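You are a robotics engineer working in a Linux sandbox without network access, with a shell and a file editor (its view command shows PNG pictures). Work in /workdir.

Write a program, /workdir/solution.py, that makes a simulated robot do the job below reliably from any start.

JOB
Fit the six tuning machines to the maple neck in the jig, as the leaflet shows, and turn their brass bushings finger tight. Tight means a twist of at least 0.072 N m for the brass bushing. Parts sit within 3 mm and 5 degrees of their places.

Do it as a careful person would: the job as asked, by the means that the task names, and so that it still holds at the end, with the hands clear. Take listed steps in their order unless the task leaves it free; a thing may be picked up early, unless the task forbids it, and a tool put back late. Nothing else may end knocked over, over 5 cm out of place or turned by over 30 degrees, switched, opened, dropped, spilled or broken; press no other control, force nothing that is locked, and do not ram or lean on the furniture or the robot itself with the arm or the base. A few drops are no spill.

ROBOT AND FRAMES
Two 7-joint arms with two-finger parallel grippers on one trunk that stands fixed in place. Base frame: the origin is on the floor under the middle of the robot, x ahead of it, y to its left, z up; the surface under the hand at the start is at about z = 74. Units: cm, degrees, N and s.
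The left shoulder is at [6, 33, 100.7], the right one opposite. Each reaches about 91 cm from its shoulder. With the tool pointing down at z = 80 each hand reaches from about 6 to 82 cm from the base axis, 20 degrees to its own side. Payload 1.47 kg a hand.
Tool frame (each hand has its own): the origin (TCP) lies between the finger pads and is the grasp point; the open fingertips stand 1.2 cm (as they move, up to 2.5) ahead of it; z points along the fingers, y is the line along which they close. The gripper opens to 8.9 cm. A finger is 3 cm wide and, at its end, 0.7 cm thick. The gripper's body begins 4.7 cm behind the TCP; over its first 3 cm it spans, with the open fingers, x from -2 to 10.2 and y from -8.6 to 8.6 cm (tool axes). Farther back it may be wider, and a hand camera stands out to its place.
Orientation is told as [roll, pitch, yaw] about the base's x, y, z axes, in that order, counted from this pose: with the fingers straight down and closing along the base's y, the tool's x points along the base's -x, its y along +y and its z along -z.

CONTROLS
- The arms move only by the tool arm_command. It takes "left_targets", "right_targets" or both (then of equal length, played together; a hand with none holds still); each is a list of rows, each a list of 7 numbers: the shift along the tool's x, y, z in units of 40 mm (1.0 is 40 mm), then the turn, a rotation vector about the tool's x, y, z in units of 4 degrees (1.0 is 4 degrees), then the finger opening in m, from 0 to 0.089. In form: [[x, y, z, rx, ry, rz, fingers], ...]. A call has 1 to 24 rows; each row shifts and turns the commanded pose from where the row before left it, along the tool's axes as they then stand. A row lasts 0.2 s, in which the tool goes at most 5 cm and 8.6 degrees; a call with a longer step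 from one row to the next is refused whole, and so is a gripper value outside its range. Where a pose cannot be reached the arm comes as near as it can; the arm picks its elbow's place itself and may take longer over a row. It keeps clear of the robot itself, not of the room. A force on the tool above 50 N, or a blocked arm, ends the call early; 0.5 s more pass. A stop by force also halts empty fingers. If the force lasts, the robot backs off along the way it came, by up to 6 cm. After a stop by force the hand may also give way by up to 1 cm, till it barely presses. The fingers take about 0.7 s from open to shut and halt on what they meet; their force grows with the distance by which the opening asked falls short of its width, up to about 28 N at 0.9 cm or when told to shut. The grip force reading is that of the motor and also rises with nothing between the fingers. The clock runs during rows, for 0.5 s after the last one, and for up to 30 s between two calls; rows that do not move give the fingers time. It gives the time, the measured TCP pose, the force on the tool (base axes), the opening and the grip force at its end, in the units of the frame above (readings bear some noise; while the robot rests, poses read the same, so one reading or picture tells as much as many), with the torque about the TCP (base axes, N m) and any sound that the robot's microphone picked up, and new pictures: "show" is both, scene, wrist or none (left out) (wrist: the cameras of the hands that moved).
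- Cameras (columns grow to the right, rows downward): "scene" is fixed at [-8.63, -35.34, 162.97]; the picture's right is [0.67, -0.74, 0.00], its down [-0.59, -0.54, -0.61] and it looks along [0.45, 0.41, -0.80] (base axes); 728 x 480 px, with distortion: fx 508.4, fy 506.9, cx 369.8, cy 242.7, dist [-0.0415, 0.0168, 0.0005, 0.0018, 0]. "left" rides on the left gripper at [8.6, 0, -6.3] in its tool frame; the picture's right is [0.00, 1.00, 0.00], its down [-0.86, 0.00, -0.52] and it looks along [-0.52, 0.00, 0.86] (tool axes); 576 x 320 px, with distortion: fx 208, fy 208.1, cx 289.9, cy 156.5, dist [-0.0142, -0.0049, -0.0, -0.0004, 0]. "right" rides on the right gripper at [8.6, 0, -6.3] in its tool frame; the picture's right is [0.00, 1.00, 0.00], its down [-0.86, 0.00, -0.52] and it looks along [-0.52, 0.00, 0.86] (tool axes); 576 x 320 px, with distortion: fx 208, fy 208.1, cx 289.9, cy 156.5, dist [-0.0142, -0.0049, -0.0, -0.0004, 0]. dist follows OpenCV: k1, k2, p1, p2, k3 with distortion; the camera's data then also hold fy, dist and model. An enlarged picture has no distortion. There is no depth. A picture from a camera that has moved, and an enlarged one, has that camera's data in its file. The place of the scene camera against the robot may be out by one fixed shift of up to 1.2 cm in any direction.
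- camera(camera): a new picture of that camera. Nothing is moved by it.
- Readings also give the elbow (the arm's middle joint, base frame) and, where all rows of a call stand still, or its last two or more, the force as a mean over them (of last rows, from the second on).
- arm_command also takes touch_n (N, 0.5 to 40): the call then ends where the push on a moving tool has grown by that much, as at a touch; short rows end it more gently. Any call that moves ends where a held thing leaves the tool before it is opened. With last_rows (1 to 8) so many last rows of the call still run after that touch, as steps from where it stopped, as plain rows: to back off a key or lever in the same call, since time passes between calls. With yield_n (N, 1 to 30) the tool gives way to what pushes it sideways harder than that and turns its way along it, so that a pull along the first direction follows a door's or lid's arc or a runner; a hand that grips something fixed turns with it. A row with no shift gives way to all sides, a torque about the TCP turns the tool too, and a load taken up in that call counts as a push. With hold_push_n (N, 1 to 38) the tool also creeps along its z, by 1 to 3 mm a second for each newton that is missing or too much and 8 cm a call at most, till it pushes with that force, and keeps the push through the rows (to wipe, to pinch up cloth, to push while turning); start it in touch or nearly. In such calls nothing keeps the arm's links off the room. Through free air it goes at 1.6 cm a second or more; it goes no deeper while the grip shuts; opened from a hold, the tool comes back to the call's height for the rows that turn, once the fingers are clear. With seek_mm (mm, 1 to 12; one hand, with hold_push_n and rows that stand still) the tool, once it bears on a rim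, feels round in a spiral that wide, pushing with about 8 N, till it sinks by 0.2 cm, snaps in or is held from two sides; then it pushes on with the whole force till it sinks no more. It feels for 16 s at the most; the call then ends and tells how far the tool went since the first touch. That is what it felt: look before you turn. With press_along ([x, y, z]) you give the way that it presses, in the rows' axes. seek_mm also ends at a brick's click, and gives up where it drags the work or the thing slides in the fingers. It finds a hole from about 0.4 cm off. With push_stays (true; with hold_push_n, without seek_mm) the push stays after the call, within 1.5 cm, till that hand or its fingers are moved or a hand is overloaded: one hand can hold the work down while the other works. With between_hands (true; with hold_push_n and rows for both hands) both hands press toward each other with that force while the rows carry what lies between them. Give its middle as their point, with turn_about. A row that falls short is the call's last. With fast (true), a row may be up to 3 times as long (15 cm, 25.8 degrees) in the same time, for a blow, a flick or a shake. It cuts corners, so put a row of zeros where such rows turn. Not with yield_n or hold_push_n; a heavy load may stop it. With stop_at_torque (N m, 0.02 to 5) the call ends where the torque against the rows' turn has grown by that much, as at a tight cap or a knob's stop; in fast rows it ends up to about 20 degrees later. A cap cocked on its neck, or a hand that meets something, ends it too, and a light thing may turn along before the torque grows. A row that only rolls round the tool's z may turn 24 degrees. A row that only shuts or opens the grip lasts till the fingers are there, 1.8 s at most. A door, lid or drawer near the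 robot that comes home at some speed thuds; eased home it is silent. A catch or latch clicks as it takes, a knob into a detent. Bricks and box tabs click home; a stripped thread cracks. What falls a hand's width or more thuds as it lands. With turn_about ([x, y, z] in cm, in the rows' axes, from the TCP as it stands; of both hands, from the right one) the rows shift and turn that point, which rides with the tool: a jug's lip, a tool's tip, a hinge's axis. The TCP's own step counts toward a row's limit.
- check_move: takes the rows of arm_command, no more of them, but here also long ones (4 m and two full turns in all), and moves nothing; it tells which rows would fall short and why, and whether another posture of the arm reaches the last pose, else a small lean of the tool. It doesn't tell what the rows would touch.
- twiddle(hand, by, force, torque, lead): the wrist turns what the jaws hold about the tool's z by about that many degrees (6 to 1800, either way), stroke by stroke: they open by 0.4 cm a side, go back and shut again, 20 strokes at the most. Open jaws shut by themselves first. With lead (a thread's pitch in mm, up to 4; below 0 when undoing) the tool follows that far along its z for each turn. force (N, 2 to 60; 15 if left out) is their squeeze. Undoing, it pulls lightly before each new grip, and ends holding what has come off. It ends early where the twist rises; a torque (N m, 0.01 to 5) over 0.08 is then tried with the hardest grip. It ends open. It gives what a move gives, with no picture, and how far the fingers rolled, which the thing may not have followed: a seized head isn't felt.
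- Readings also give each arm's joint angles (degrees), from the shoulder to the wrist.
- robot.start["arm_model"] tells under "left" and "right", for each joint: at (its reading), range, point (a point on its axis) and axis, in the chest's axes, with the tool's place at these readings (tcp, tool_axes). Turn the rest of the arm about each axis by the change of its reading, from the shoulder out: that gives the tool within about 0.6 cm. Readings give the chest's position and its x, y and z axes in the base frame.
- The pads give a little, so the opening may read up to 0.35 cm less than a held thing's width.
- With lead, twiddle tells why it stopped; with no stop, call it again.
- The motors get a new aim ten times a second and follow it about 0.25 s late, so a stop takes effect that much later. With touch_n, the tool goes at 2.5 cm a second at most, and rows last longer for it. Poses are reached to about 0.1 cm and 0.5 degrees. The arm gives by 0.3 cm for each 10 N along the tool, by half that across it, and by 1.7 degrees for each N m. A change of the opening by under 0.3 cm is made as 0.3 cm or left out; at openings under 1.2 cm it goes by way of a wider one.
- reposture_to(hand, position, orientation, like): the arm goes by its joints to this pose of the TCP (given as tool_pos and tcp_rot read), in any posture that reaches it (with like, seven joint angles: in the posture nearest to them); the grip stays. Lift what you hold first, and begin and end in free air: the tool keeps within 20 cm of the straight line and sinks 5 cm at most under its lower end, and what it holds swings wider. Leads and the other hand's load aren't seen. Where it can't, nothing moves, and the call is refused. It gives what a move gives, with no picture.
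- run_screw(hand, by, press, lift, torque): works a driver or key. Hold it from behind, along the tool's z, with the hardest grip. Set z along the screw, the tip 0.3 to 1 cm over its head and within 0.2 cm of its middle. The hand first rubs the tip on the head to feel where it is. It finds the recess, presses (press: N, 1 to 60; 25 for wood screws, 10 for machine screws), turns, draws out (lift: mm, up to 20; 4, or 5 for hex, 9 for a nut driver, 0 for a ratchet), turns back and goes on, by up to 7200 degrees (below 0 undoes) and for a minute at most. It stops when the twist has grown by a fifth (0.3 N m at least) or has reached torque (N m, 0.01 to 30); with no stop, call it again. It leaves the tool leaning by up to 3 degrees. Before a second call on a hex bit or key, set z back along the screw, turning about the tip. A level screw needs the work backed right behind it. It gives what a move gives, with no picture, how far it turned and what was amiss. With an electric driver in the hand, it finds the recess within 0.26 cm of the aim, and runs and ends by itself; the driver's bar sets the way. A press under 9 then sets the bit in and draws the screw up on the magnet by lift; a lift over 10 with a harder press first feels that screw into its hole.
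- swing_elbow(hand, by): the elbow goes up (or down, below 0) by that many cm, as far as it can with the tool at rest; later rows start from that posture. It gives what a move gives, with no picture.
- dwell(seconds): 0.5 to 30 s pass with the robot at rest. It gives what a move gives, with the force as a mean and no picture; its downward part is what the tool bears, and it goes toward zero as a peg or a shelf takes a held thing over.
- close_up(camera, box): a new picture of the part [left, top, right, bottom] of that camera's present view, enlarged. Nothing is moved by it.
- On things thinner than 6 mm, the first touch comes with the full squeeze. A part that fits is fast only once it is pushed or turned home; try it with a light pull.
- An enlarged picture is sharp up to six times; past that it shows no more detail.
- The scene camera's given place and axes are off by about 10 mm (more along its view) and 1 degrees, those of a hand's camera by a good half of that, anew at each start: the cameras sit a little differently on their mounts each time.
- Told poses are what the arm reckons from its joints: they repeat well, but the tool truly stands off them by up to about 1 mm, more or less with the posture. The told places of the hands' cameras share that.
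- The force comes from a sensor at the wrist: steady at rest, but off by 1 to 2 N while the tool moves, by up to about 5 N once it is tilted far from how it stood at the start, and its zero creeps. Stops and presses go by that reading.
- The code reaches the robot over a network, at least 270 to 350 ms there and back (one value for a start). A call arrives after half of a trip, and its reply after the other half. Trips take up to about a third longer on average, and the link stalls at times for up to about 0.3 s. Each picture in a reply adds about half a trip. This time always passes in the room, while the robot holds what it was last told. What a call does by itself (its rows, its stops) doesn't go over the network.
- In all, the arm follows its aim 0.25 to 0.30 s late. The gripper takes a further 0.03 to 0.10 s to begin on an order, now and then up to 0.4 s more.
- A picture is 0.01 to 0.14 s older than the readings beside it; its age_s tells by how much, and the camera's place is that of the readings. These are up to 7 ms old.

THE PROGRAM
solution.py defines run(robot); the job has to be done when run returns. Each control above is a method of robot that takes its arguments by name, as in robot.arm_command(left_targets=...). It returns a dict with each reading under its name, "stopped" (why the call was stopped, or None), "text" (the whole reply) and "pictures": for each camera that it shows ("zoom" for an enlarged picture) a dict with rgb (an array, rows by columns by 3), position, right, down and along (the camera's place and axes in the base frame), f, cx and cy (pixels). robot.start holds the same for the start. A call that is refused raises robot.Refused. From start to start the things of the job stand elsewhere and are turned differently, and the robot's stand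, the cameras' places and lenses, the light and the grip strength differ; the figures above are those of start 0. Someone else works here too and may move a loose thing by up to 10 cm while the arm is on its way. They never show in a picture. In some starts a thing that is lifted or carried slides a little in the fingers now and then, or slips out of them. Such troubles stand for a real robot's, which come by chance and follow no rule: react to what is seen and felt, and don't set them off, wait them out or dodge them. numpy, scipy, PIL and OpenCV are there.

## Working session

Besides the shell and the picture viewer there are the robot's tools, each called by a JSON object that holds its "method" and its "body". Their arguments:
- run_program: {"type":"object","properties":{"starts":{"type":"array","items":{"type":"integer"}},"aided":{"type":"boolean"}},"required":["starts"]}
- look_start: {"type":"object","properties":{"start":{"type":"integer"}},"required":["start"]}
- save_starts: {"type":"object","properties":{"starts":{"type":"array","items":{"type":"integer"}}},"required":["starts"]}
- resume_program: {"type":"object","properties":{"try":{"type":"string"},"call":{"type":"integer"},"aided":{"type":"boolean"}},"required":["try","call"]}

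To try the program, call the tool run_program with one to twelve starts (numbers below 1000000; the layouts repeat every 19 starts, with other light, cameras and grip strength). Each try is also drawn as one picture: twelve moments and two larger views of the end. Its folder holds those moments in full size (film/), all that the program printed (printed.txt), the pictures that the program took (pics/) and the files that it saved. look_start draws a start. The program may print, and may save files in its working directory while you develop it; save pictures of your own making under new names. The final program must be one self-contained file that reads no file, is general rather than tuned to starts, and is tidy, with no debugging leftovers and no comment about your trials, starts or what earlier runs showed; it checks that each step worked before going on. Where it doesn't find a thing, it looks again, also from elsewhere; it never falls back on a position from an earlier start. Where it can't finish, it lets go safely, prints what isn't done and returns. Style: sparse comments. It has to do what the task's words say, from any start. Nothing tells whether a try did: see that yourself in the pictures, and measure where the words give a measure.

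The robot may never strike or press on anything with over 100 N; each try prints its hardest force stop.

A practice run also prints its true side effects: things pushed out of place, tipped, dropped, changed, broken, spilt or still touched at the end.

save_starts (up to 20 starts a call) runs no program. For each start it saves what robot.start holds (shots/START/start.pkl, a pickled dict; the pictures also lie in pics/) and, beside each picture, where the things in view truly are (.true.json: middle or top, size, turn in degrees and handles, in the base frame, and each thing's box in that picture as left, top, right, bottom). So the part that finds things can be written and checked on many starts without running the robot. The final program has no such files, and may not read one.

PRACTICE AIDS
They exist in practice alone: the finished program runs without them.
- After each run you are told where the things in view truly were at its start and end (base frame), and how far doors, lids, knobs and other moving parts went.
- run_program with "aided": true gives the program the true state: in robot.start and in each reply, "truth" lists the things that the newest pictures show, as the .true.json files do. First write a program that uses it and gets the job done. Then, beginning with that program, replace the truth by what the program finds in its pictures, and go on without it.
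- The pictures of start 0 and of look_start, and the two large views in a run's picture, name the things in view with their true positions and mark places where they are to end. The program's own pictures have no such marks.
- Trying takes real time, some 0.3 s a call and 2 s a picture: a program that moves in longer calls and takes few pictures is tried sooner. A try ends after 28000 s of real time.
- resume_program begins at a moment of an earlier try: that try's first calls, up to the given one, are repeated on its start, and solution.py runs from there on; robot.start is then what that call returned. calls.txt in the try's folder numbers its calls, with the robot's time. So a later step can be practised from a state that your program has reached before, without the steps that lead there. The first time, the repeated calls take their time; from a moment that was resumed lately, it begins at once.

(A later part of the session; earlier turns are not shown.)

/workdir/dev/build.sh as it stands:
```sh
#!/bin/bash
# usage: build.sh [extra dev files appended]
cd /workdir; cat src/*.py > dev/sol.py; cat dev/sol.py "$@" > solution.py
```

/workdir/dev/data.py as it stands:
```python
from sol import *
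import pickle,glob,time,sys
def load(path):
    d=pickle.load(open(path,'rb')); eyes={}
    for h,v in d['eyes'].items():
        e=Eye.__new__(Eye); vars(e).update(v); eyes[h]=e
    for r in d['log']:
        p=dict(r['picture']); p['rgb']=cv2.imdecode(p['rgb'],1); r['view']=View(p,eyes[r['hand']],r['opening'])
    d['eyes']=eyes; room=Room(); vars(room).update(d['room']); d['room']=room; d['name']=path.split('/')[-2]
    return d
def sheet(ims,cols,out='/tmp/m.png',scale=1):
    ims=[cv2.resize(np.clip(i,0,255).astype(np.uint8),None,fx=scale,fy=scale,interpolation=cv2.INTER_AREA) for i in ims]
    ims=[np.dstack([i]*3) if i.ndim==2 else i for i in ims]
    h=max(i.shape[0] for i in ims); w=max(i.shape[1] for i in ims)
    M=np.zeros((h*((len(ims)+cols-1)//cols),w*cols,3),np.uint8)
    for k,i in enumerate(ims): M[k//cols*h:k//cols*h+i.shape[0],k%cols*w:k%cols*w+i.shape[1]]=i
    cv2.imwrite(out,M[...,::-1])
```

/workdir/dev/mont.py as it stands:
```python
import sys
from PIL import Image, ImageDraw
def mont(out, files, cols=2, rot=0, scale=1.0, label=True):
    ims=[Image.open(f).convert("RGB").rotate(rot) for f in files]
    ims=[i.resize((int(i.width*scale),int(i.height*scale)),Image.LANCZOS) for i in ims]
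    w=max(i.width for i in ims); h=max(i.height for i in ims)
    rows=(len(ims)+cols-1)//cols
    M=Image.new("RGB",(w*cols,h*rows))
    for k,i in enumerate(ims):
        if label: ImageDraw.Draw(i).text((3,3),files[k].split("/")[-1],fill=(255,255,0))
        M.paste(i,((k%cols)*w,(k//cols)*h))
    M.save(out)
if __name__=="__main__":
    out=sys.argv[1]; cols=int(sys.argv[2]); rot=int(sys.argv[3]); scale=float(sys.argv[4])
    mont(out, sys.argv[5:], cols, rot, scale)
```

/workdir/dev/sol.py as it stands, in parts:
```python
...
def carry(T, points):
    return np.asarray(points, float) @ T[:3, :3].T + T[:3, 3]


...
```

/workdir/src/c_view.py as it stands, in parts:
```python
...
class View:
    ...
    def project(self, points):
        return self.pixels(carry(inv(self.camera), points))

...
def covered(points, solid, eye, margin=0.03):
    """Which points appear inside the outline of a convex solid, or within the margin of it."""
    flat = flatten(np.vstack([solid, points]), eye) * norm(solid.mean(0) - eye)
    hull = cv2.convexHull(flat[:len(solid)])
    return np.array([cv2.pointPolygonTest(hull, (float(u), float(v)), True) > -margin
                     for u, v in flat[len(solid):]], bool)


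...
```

View /tmp/m.png

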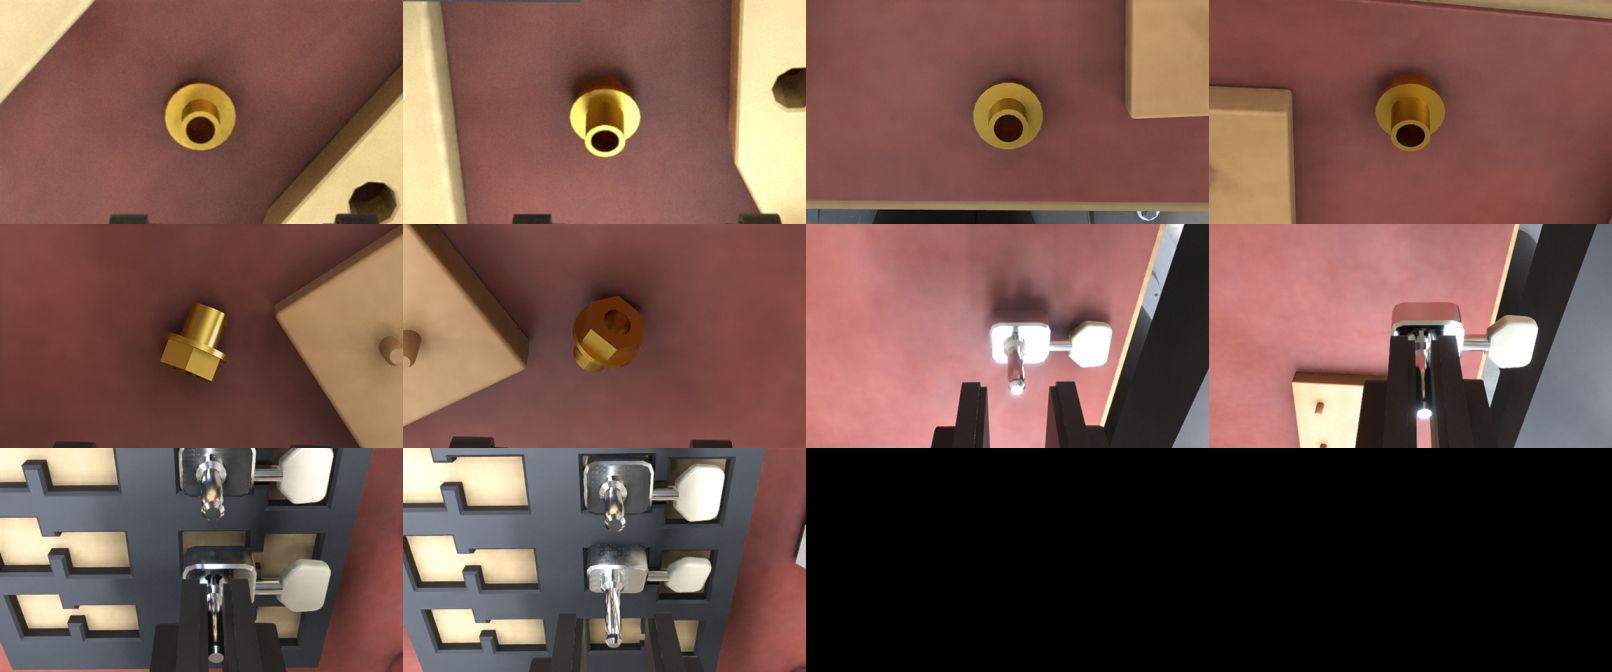

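```bash
cd /workdir && sed -i 's/flat = flatten(np.vstack(\[solid, points\]), eye) \* norm(solid.mean(0) - eye)/flat = flatten(np.vstack([solid, points]), eye) * float(norm(solid.mean(0) - eye))/' src/c_view.py && dev/build.sh && cd dev && python t5.py b 2
```

```text
013_start18 0 ang 39 [1.   0.7  0.61 0.63] tilt 0 foot 1.24 [-0.02  0.02] dyaw -0.6 1.6s
013_start18 0 ang 48 [0.94 0.63 0.57 0.48] tilt 1 foot 0.19 [ 0.04 -0.1 ] dyaw 3.3 1.6s
013_start18 0 ang 32 [0.99 0.73 0.61 0.58] tilt 0 foot 0.31 [ 0.06 -0.04] dyaw 1.2 1.6s
014_start0 0 ang 61 [0.99 0.56 0.55 0.58] tilt 0 foot 0.03 [ 0.04 -0.04] dyaw 0.1 1.6s
014_start0 0 ang 48 [0.98 0.61 0.52 0.59] tilt 1 foot 0.04 [ 0.02 -0.02] dyaw 1.3 1.5s
014_start0 0 ang 35 [1.   0.6  0.58 0.56] tilt 0 foot 0.06 [0.05 0.01] dyaw -0.0 1.6s
014_start18 0 ang 57 [0.99 0.63 0.6  0.62] tilt 0 foot 1.19 [ 0.06 -0.01] dyaw -1.0 1.4s
014_start18 0 ang 44 [0.92 0.56 0.53 0.51] tilt 0 foot 0.22 [ 0.07 -0.05] dyaw 2.8 1.4s
014_start18 0 ang 27 [0.99 0.75 0.7  0.67] tilt 0 foot 0.04 [-0.02 -0.05] dyaw 1.7 1.5s
014_start3 71 ang 50 [0.51 0.56 0.9  0.57] tilt 71 foot -0.06 [-0.49 -0.44] dyaw 8.0 1.4s
014_start3 0 ang 39 [0.99 0.62 0.56 0.57] tilt 0 foot 0.02 [ 0.1  -0.05] dyaw 0.4 1.5s
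014_start3 0 ang 24 [1.   0.72 0.64 0.63] tilt 1 foot -0.11 [0.05 0.07] dyaw -2.9 1.5s
016_start100 0 ang 47 [0.97 0.61 0.52 0.6 ] tilt 1 foot 1.00 [-0.01  0.05] dyaw -0.9 1.6s
016_start100 0 ang 49 [0.95 0.55 0.56 0.58] tilt 0 foot 0.05 [0.01 0.06] dyaw 1.6 1.4s
016_start100 0 ang 28 [0.89 0.55 0.52 0.48] tilt 2 foot -0.01 [0.   0.09] dyaw 2.3 1.5s
016_start102 0 ang 65 [0.79 0.48 0.54 0.51] tilt 3 foot 0.04 [0.02 0.08] dyaw 0.5 1.5s
016_start102 0 ang 26 [0.91 0.64 0.6  0.57] tilt 1 foot -0.05 [0.16 0.05] dyaw -1.1 1.5s
016_start102 0 ang 22 [1.   0.67 0.59 0.69] tilt 1 foot 0.01 [0.09 0.09] dyaw 0.0 1.5s
016_start104 0 ang 43 [0.99 0.66 0.59 0.62] tilt 0 foot 0.05 [-0.03  0.01] dyaw -0.4 1.4s
016_start104 0 ang 32 [0.95 0.67 0.59 0.57] tilt 1 foot -0.01 [-0.14  0.07] dyaw -1.0 1.4s
016_start106 0 ang 38 [0.91 0.48 0.48 0.52] tilt 1 foot 0.05 [ 0.06 -0.06] dyaw 1.7 1.5s
016_start106 0 ang 54 [0.98 0.54 0.47 0.57] tilt 1 foot 0.05 [-0.02  0.08] dyaw 0.5 1.4s
016_start106 0 ang 18 [1.   0.64 0.55 0.58] tilt 0 foot -0.03 [ 0.02 -0.04] dyaw 0.3 1.5s
016_start109 0 ang 48 [0.9  0.56 0.45 0.64] tilt 1 foot 0.02 [-0.01  0.02] dyaw -0.0 1.4s
016_start109 0 ang 26 [0.99 0.72 0.63 0.63] tilt 0 foot -0.00 [-0.02  0.01] dyaw 2.9 1.5s
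016_start109 0 ang 51 [0.99 0.61 0.56 0.58] tilt 0 foot 0.07 [-0.02  0.05] dyaw -0.3 1.4s
016_start111 0 ang 40 [0.99 0.7  0.56 0.63] tilt 1 foot 0.98 [-0.07  0.04] dyaw 1.6 1.5s
016_start111 0 ang 43 [0.91 0.6  0.54 0.62] tilt 1 foot 0.04 [ 0.06 -0.05] dyaw 0.4 1.5s
016_start111 0 ang 53 [0.96 0.58 0.45 0.52] tilt 1 foot 0.03 [-0.09  0.08] dyaw -2.3 1.5s
```

View /tmp/m.png

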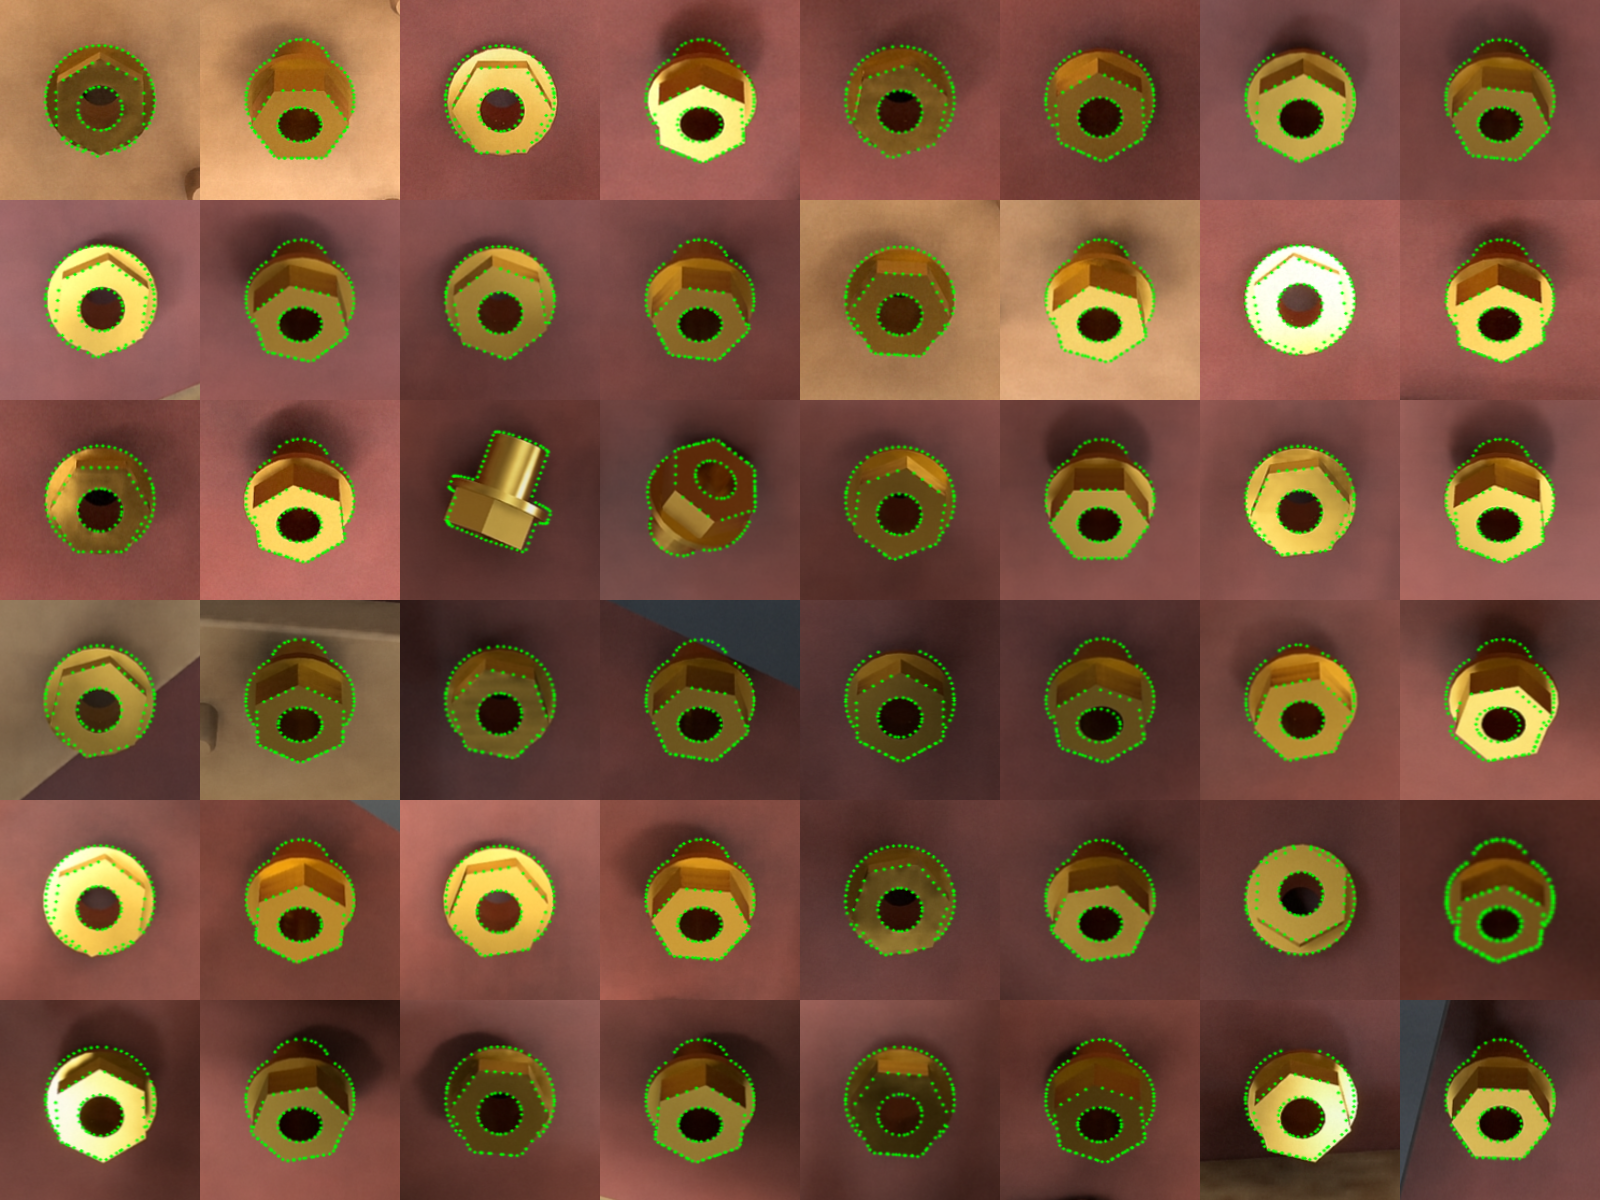

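```bash
cd /workdir/dev && cp /tmp/m.png /tmp/mb.png && sleep 2 && python t5.py b 1 | awk '$2>0' ; python t5.py t 2; cp /tmp/m.png /tmp/mt.png
```

```text
013_start1 180 ang 26 [0.64 0.96 0.67 0.51] tilt 179 foot 0.00 [-0.03 -0.  ] dyaw -2.8 1.5s
014_start17 180 ang 54 [0.59 0.96 0.49 0.51] tilt 180 foot -0.00 [-0.04 -0.03] dyaw 1.0 1.4s
014_start3 71 ang 50 [0.51 0.56 0.9  0.57] tilt 71 foot -0.06 [-0.49 -0.44] dyaw 8.0 1.4s
013_start18 0 ang 25 [0.99 0.26 0.24 0.5  0.46 0.24 0.21 0.43] tilt 0 foot 0.11 [ 0.12 -0.08] dyaw 0.4 1.1s
013_start18 0 ang 39 [0.53 0.25 0.25 0.17 0.11 0.16 0.21 0.31] tilt 0 foot 0.20 [-0.02 -0.05] dyaw -0.5 1.1s
014_start0 0 ang 43 [0.92 0.22 0.29 0.3  0.4  0.17 0.28 0.27] tilt 1 foot 0.02 [0.01 0.  ] dyaw 0.3 1.0s
014_start0 0 ang 33 [0.96 0.26 0.3  0.25 0.31 0.34 0.23 0.48] tilt 1 foot -0.04 [-0.01 -0.06] dyaw -0.9 1.0s
014_start18 0 ang 44 [0.99 0.25 0.3  0.33 0.38 0.26 0.31 0.31] tilt 0 foot 0.29 [ 0.1  -0.08] dyaw 0.3 1.0s
014_start18 0 ang 22 [0.92 0.27 0.37 0.49 0.36 0.19 0.34 0.37] tilt 0 foot 0.05 [-0.    0.03] dyaw -0.5 1.0s
014_start3 0 ang 25 [0.91 0.26 0.27 0.31 0.36 0.31 0.27 0.37] tilt 2 foot -0.21 [ 0.1  -0.08] dyaw -0.2 0.9s
014_start3 0 ang 21 [0.97 0.39 0.39 0.26 0.19 0.21 0.39 0.2 ] tilt 1 foot -0.06 [ 0.09 -0.04] dyaw 0.2 1.1s
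016_start100 0 ang 44 [0.92 0.25 0.28 0.22 0.27 0.26 0.31 0.3 ] tilt 1 foot 0.01 [0.   0.02] dyaw 1.1 1.1s
016_start100 0 ang 29 [0.97 0.22 0.28 0.36 0.28 0.22 0.29 0.4 ] tilt 0 foot 0.04 [-0.04  0.04] dyaw 0.6 1.0s
016_start102 0 ang 45 [0.75 0.31 0.31 0.38 0.41 0.25 0.34 0.32] tilt 1 foot 0.06 [0.05 0.07] dyaw -0.4 1.1s
016_start102 0 ang 45 [0.72 0.29 0.23 0.38 0.44 0.24 0.27 0.26] tilt 2 foot -0.13 [0.05 0.05] dyaw -0.8 1.0s
016_start104 0 ang 47 [0.94 0.25 0.34 0.39 0.28 0.34 0.36 0.35] tilt 0 foot 0.04 [-0.08  0.01] dyaw -0.8 1.1s
016_start104 0 ang 42 [0.92 0.22 0.28 0.35 0.36 0.35 0.28 0.35] tilt 0 foot 0.06 [-0.02 -0.02] dyaw -0.4 1.1s
016_start106 0 ang 45 [0.91 0.22 0.23 0.44 0.28 0.26 0.3  0.27] tilt 0 foot -0.00 [-0.01 -0.04] dyaw -0.4 1.1s
016_start106 0 ang 29 [0.74 0.23 0.3  0.26 0.32 0.29 0.23 0.32] tilt 1 foot -0.06 [-0.04  0.07] dyaw -1.0 1.0s
016_start109 none
016_start109 0 ang 45 [0.8  0.28 0.44 0.32 0.3  0.3  0.31 0.27] tilt 2 foot -0.08 [-0.01 -0.03] dyaw -1.0 1.0s
016_start111 0 ang 43 [0.93 0.27 0.28 0.24 0.37 0.3  0.32 0.27] tilt 1 foot 0.04 [-0.08  0.02] dyaw 1.0 1.0s
016_start111 0 ang 46 [0.85 0.29 0.29 0.38 0.38 0.26 0.28 0.27] tilt 0 foot 0.00 [-0.    0.04] dyaw 0.5 1.0s
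```

View /tmp/mt.png

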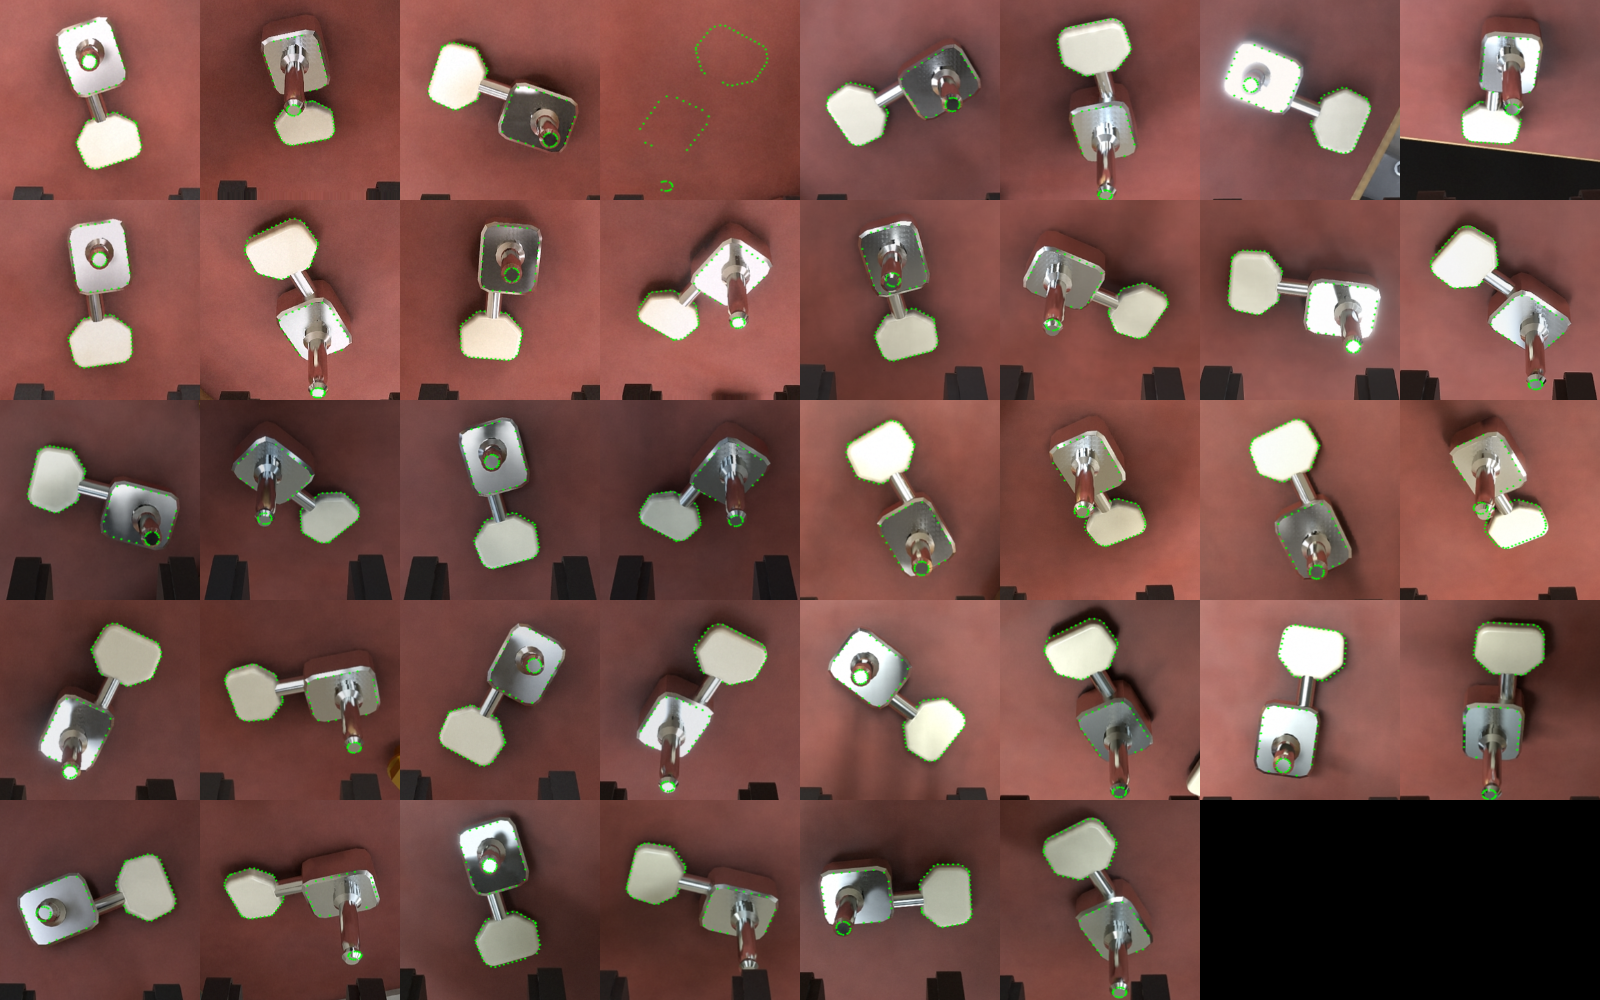

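```bash
cd /workdir && python dev/mont.py /tmp/m.png 2 0 1 shots/6/pics/000_scene.png shots/3/pics/000_scene.png shots/7/pics/000_scene.png shots/18/pics/000_scene.png 2>&1 | tail -2; ls runs/009_start0 runs/010_start0 | head -50; cat dev/e6.py dev/e7.py dev/e8.py; cat dev/mock.py
```

```text
runs/009_start0:
b0.pkl
b0.png
b1.pkl
b1.png
b2.pkl
b2.png
b3.pkl
b3.png
calls.txt
film
film.png
n0.pkl
n0.png
n1.pkl
n1.png
n2.pkl
n2.png
n3.pkl
n3.png
n4.pkl
n4.png
pics
printed.txt
solution.py

runs/010_start0:
b0.pkl
b0.png
calls.txt
film
film.png
pics
printed.txt
solution.py
t0.pkl
t0.png
t1.pkl
t1.png
t2.pkl
t2.png
t3.pkl
t3.png
t4.pkl
t4.png
def run(robot):
    b = Bot2(robot)
    b.last = robot.dwell(seconds=0.5); b.yaw["right"] = -270; b.grip["left"] = 0
    J = np.array([43.513, 3.127, 0])
    b.go("right", [43.5, -5, 92], -270, grip=0.089); b.shot("right", "n0", J + [0, 0, 81], 2.2)
    h = "left"
    G = J + [-0.02, 0.09, 0] + rz(-0.15) @ [0, 22.5, 0]
    sink(b, h, G, [83.6], 89.85); b.shot("right", "n1", J + [0, 0, 81], 2.2)
    sink(b, h, G, [82.6, 81.6, 80.3], 89.85, step=0.3, touch_n=8); b.shot("right", "n2", J + [0, 0, 81], 2.2)
    b.last = robot.dwell(seconds=0.5); b.say(h)
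    b.fingers(h, 0.07); b.say(h)
    b.go(h, G + [0, 0, 90], 90); b.shot("right", "n3", J + [0, 0, 79], 2.2); b.shot("scene", "n4", [43, 25, 80], 2)
    b.go(h, [35, 40, 100], 90)
    h = "right"
    B = np.array([42.654, -33.187, 0]); y = 201 + 30 - 300
    b.go(h, B + [0, 0, 86], y, grip=0.022); sink(b, h, B, [80, 78.3], y); b.shot(h, "b0", B + [0, 0, 75], 4)
    sink(b, h, B, [77.55], y); b.fingers(h, 0); b.say(h, "shut"); b.shot(h, "b1", B + [0, 0, 75], 4)
    b.go(h, B + [0, 0, 86], y); b.shot(h, "b2", B + [0, 0, 83], 4)
    G = J + [-2.1, -3.8, 0]
    b.go(h, G + [0, 0, 86], -60); sink(b, h, G, [84.6, 84.1], -60); b.shot(h, "b3", G + [0, 0, 80.3], 4)
def run(robot):
    b = Bot2(robot)
    b.last = robot.dwell(seconds=0.5); b.grip["right"] = 0; h = "right"
    J = np.array([43.513, 3.127, 0])
    G = J + [-2.1, -3.8, 0]
    sink(b, h, G, [83.2, 82.2, 81.5], -60, step=0.2, touch_n=4); b.shot(h, "b0", G + [0, 0, 80], 5)
    b.last = robot.dwell(seconds=0.5); b.say(h)
    for k in range(5):
        b.last = robot.twiddle(hand=h, by=360, force=15, torque=0.08, lead=1.0); b.say(h, "tw")
        print([l for l in b.last["text"].split("\n") if not l.startswith(("left", "right_", "chest", "clock"))], [k for k in b.last if not k.startswith(("left_", "right_"))])
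        print([(t["centre"], t["yaw"]) for t in robot.camera(camera=h).get("truth", []) if t["name"] == "brass bushing" and t["centre"][2] > 76])
        b.shot(h, "t%d" % k, G + [0, 0, 79.5], 5)
def run(robot):
    b = Bot2(robot)
    b.last = robot.dwell(seconds=0.5); b.grip["right"] = 0.0216; h = "right"
    J = np.array([43.513, 3.127, 0])
    G = J + [-2.1, -3.8, 0]
    for k, tq in enumerate([0.08, 0.08, 0.1, 0.15]):
        b.last = robot.twiddle(hand=h, by=720, force=15, torque=tq, lead=1.0); b.say(h, "tw %g" % tq)
        print([l for l in b.last["text"].split("\n") if not l.startswith(("left", "right_", "chest", "clock"))])
        print([(t["centre"], t["yaw"]) for t in robot.camera(camera=h).get("truth", []) if t["name"] != "leaflet" and t["centre"][2] > 76 and t["centre"][0] < 44 and t["centre"][1] < 1])
        b.shot(h, "t%d" % k, G + [0, 0, 79.5], 5)
from layouts import *
class Mock:
    def __init__(self,s):
        self.start=pickle.load(open(f'/workdir/shots/{s}/start.pkl','rb')); self.r={k:v for k,v in self.start.items() if k!='pictures'}
        self.T={h:start_view(self.start,h).tool for h in('left','right')}; self.rows=0; self.calls=0
    def arm_command(self,**k):
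        self.calls+=1
        for h in self.T:
            for r in k.get(h+'_targets',[]):
                assert norm(r[:3])*4<=5 and norm(r[3:6])*4<=8.6,r
                self.T[h]=self.T[h]@shift(np.array(r[:3])*4)@turn(np.array(r[3:6])*4); self.r[h+'_grip_width']=r[6]*100; self.rows+=1
            self.r[h+'_tool_pos']=spot(self.T[h]).tolist(); self.r[h+'_tcp_rot']=tool_angles(self.T[h])[::-1].tolist()
        return dict(self.r)
def setup(s):
    m=Mock(s); job=Job(m); job.room.jig,views=job.find_the_jig()
    for v in views: v.eye.table=table_colour(v,job.room.jig)
    job.map_room(views); return m,job
if __name__=='__main__':
  Arm.snap=lambda self,*a,**k:None
  for s in range(19):
    m,job=setup(s); t=time.time(); out=[]
    for arm in job.arms:
        job.use(arm).fingers(2.2); mid=carry(job.room.jig,(0,0,PLATE_TOP))
        for yaw,pitch in ((0, 14), (90, 22), (90, -14), (-90, -8), (-90, 14)):
            try: arm.look(mid,22,yaw*arm.side,pitch,30); a=tool_angles(arm.pose); out.append('%d/%d/%d'%(a[0],a[1],norm(spot(arm.pose@arm.eye.mount)-mid)))
            except Trouble as e: out.append(str(e))
        arm.look(carry(job.room.jig, (-2, 28 * arm.side + 10, 0)), 40, 0, 12, 200); out.append('|')
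    print(s,spot(job.room.jig)[:2].round(),*out,m.rows,'%.1f'%(time.time()-t))
```

View /tmp/m.png

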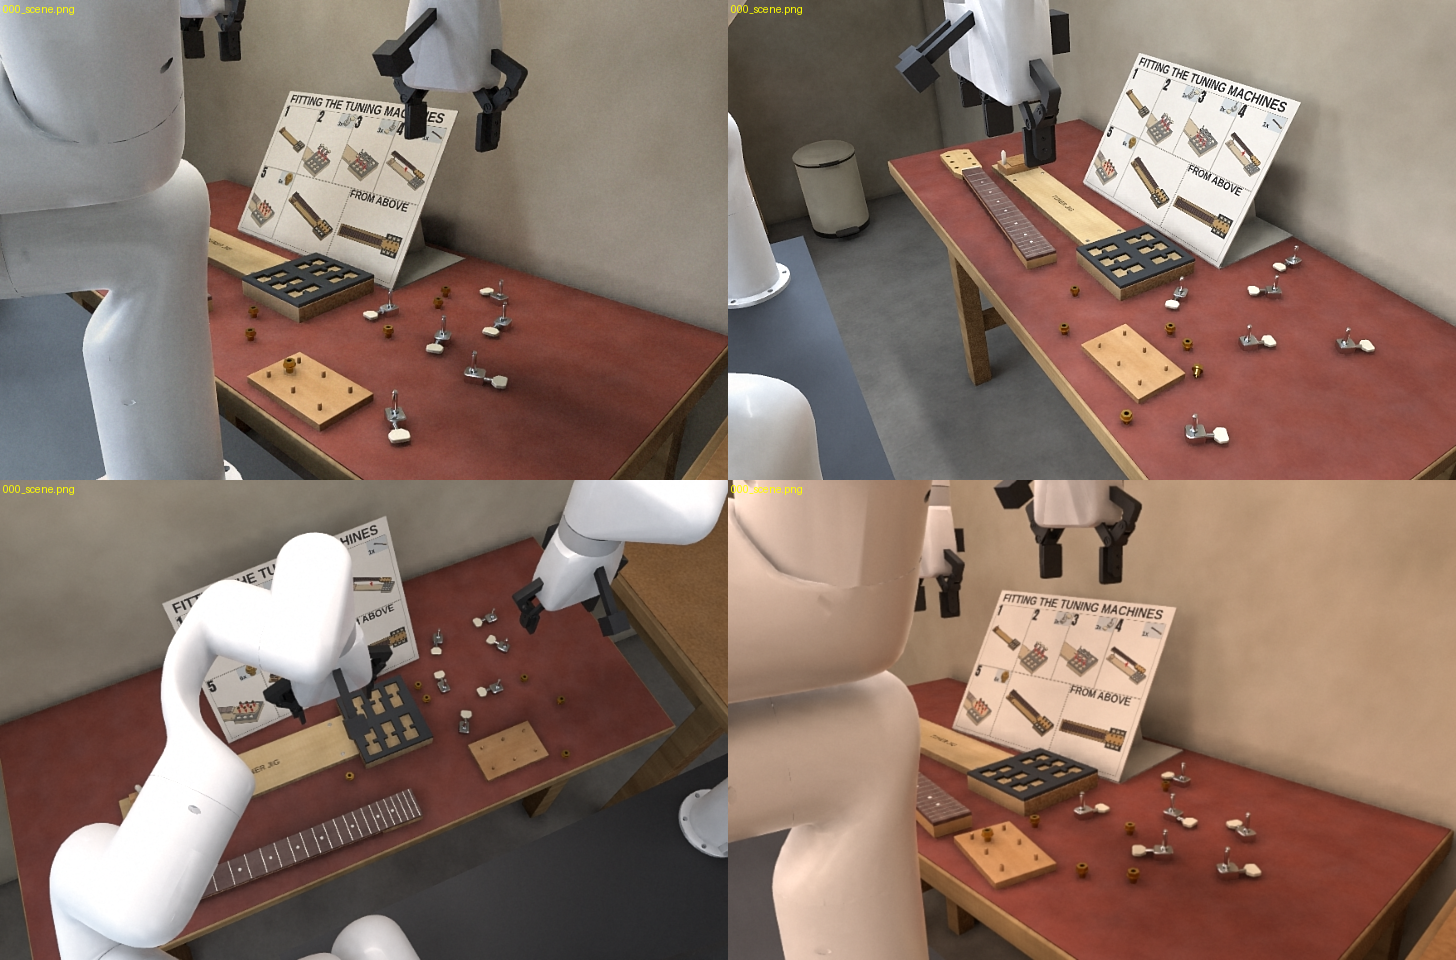

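```bash
cd /workdir/dev && cat > /tmp/v3.py <<'E'
import sys; sys.path.insert(0,'/workdir/dev')
from data import *
ims=[cv2.imread(f'/workdir/runs/{n}.png')[...,::-1] for n in ('009_start0/n0','009_start0/n1','009_start0/n3','009_start0/b1','009_start0/b3','010_start0/t4')]
d=load('/workdir/runs/014_start0/data.pkl'); J=d['jigs']['left']
for p in ('014_start0','016_start100','014_start2'):
  d=load(f'/workdir/runs/{p}/data.pkl'); J=d['jigs']['left']
  v=[r['view'] for r in d['log'] if r['tag']=='neck'][-1]
  u=v.project(carry(J,(0,46.7,5))); print(u)
  v=[r['view'] for r in d['log'] if r['tag']=='cal' and r['hand']=='left'][-1]
  u=v.project(carry(J,(0,46.7,5))); print(u)
  ims.append(cv2.resize(cv2.getRectSubPix(v.rgb,(144,80),(float(u[0]),float(u[1]))),None,fx=4,fy=4,interpolation=cv2.INTER_CUBIC))
sheet(ims,3,scale=0.95)
E
python /tmp/v3.py
```

```text
[373.66337021 377.04327723]
[338.54304652 163.28926148]
[348.39885056 453.21846395]
[336.71044736 150.54383842]
[414.41330499 348.15449838]
[337.31543924 163.93671223]
```

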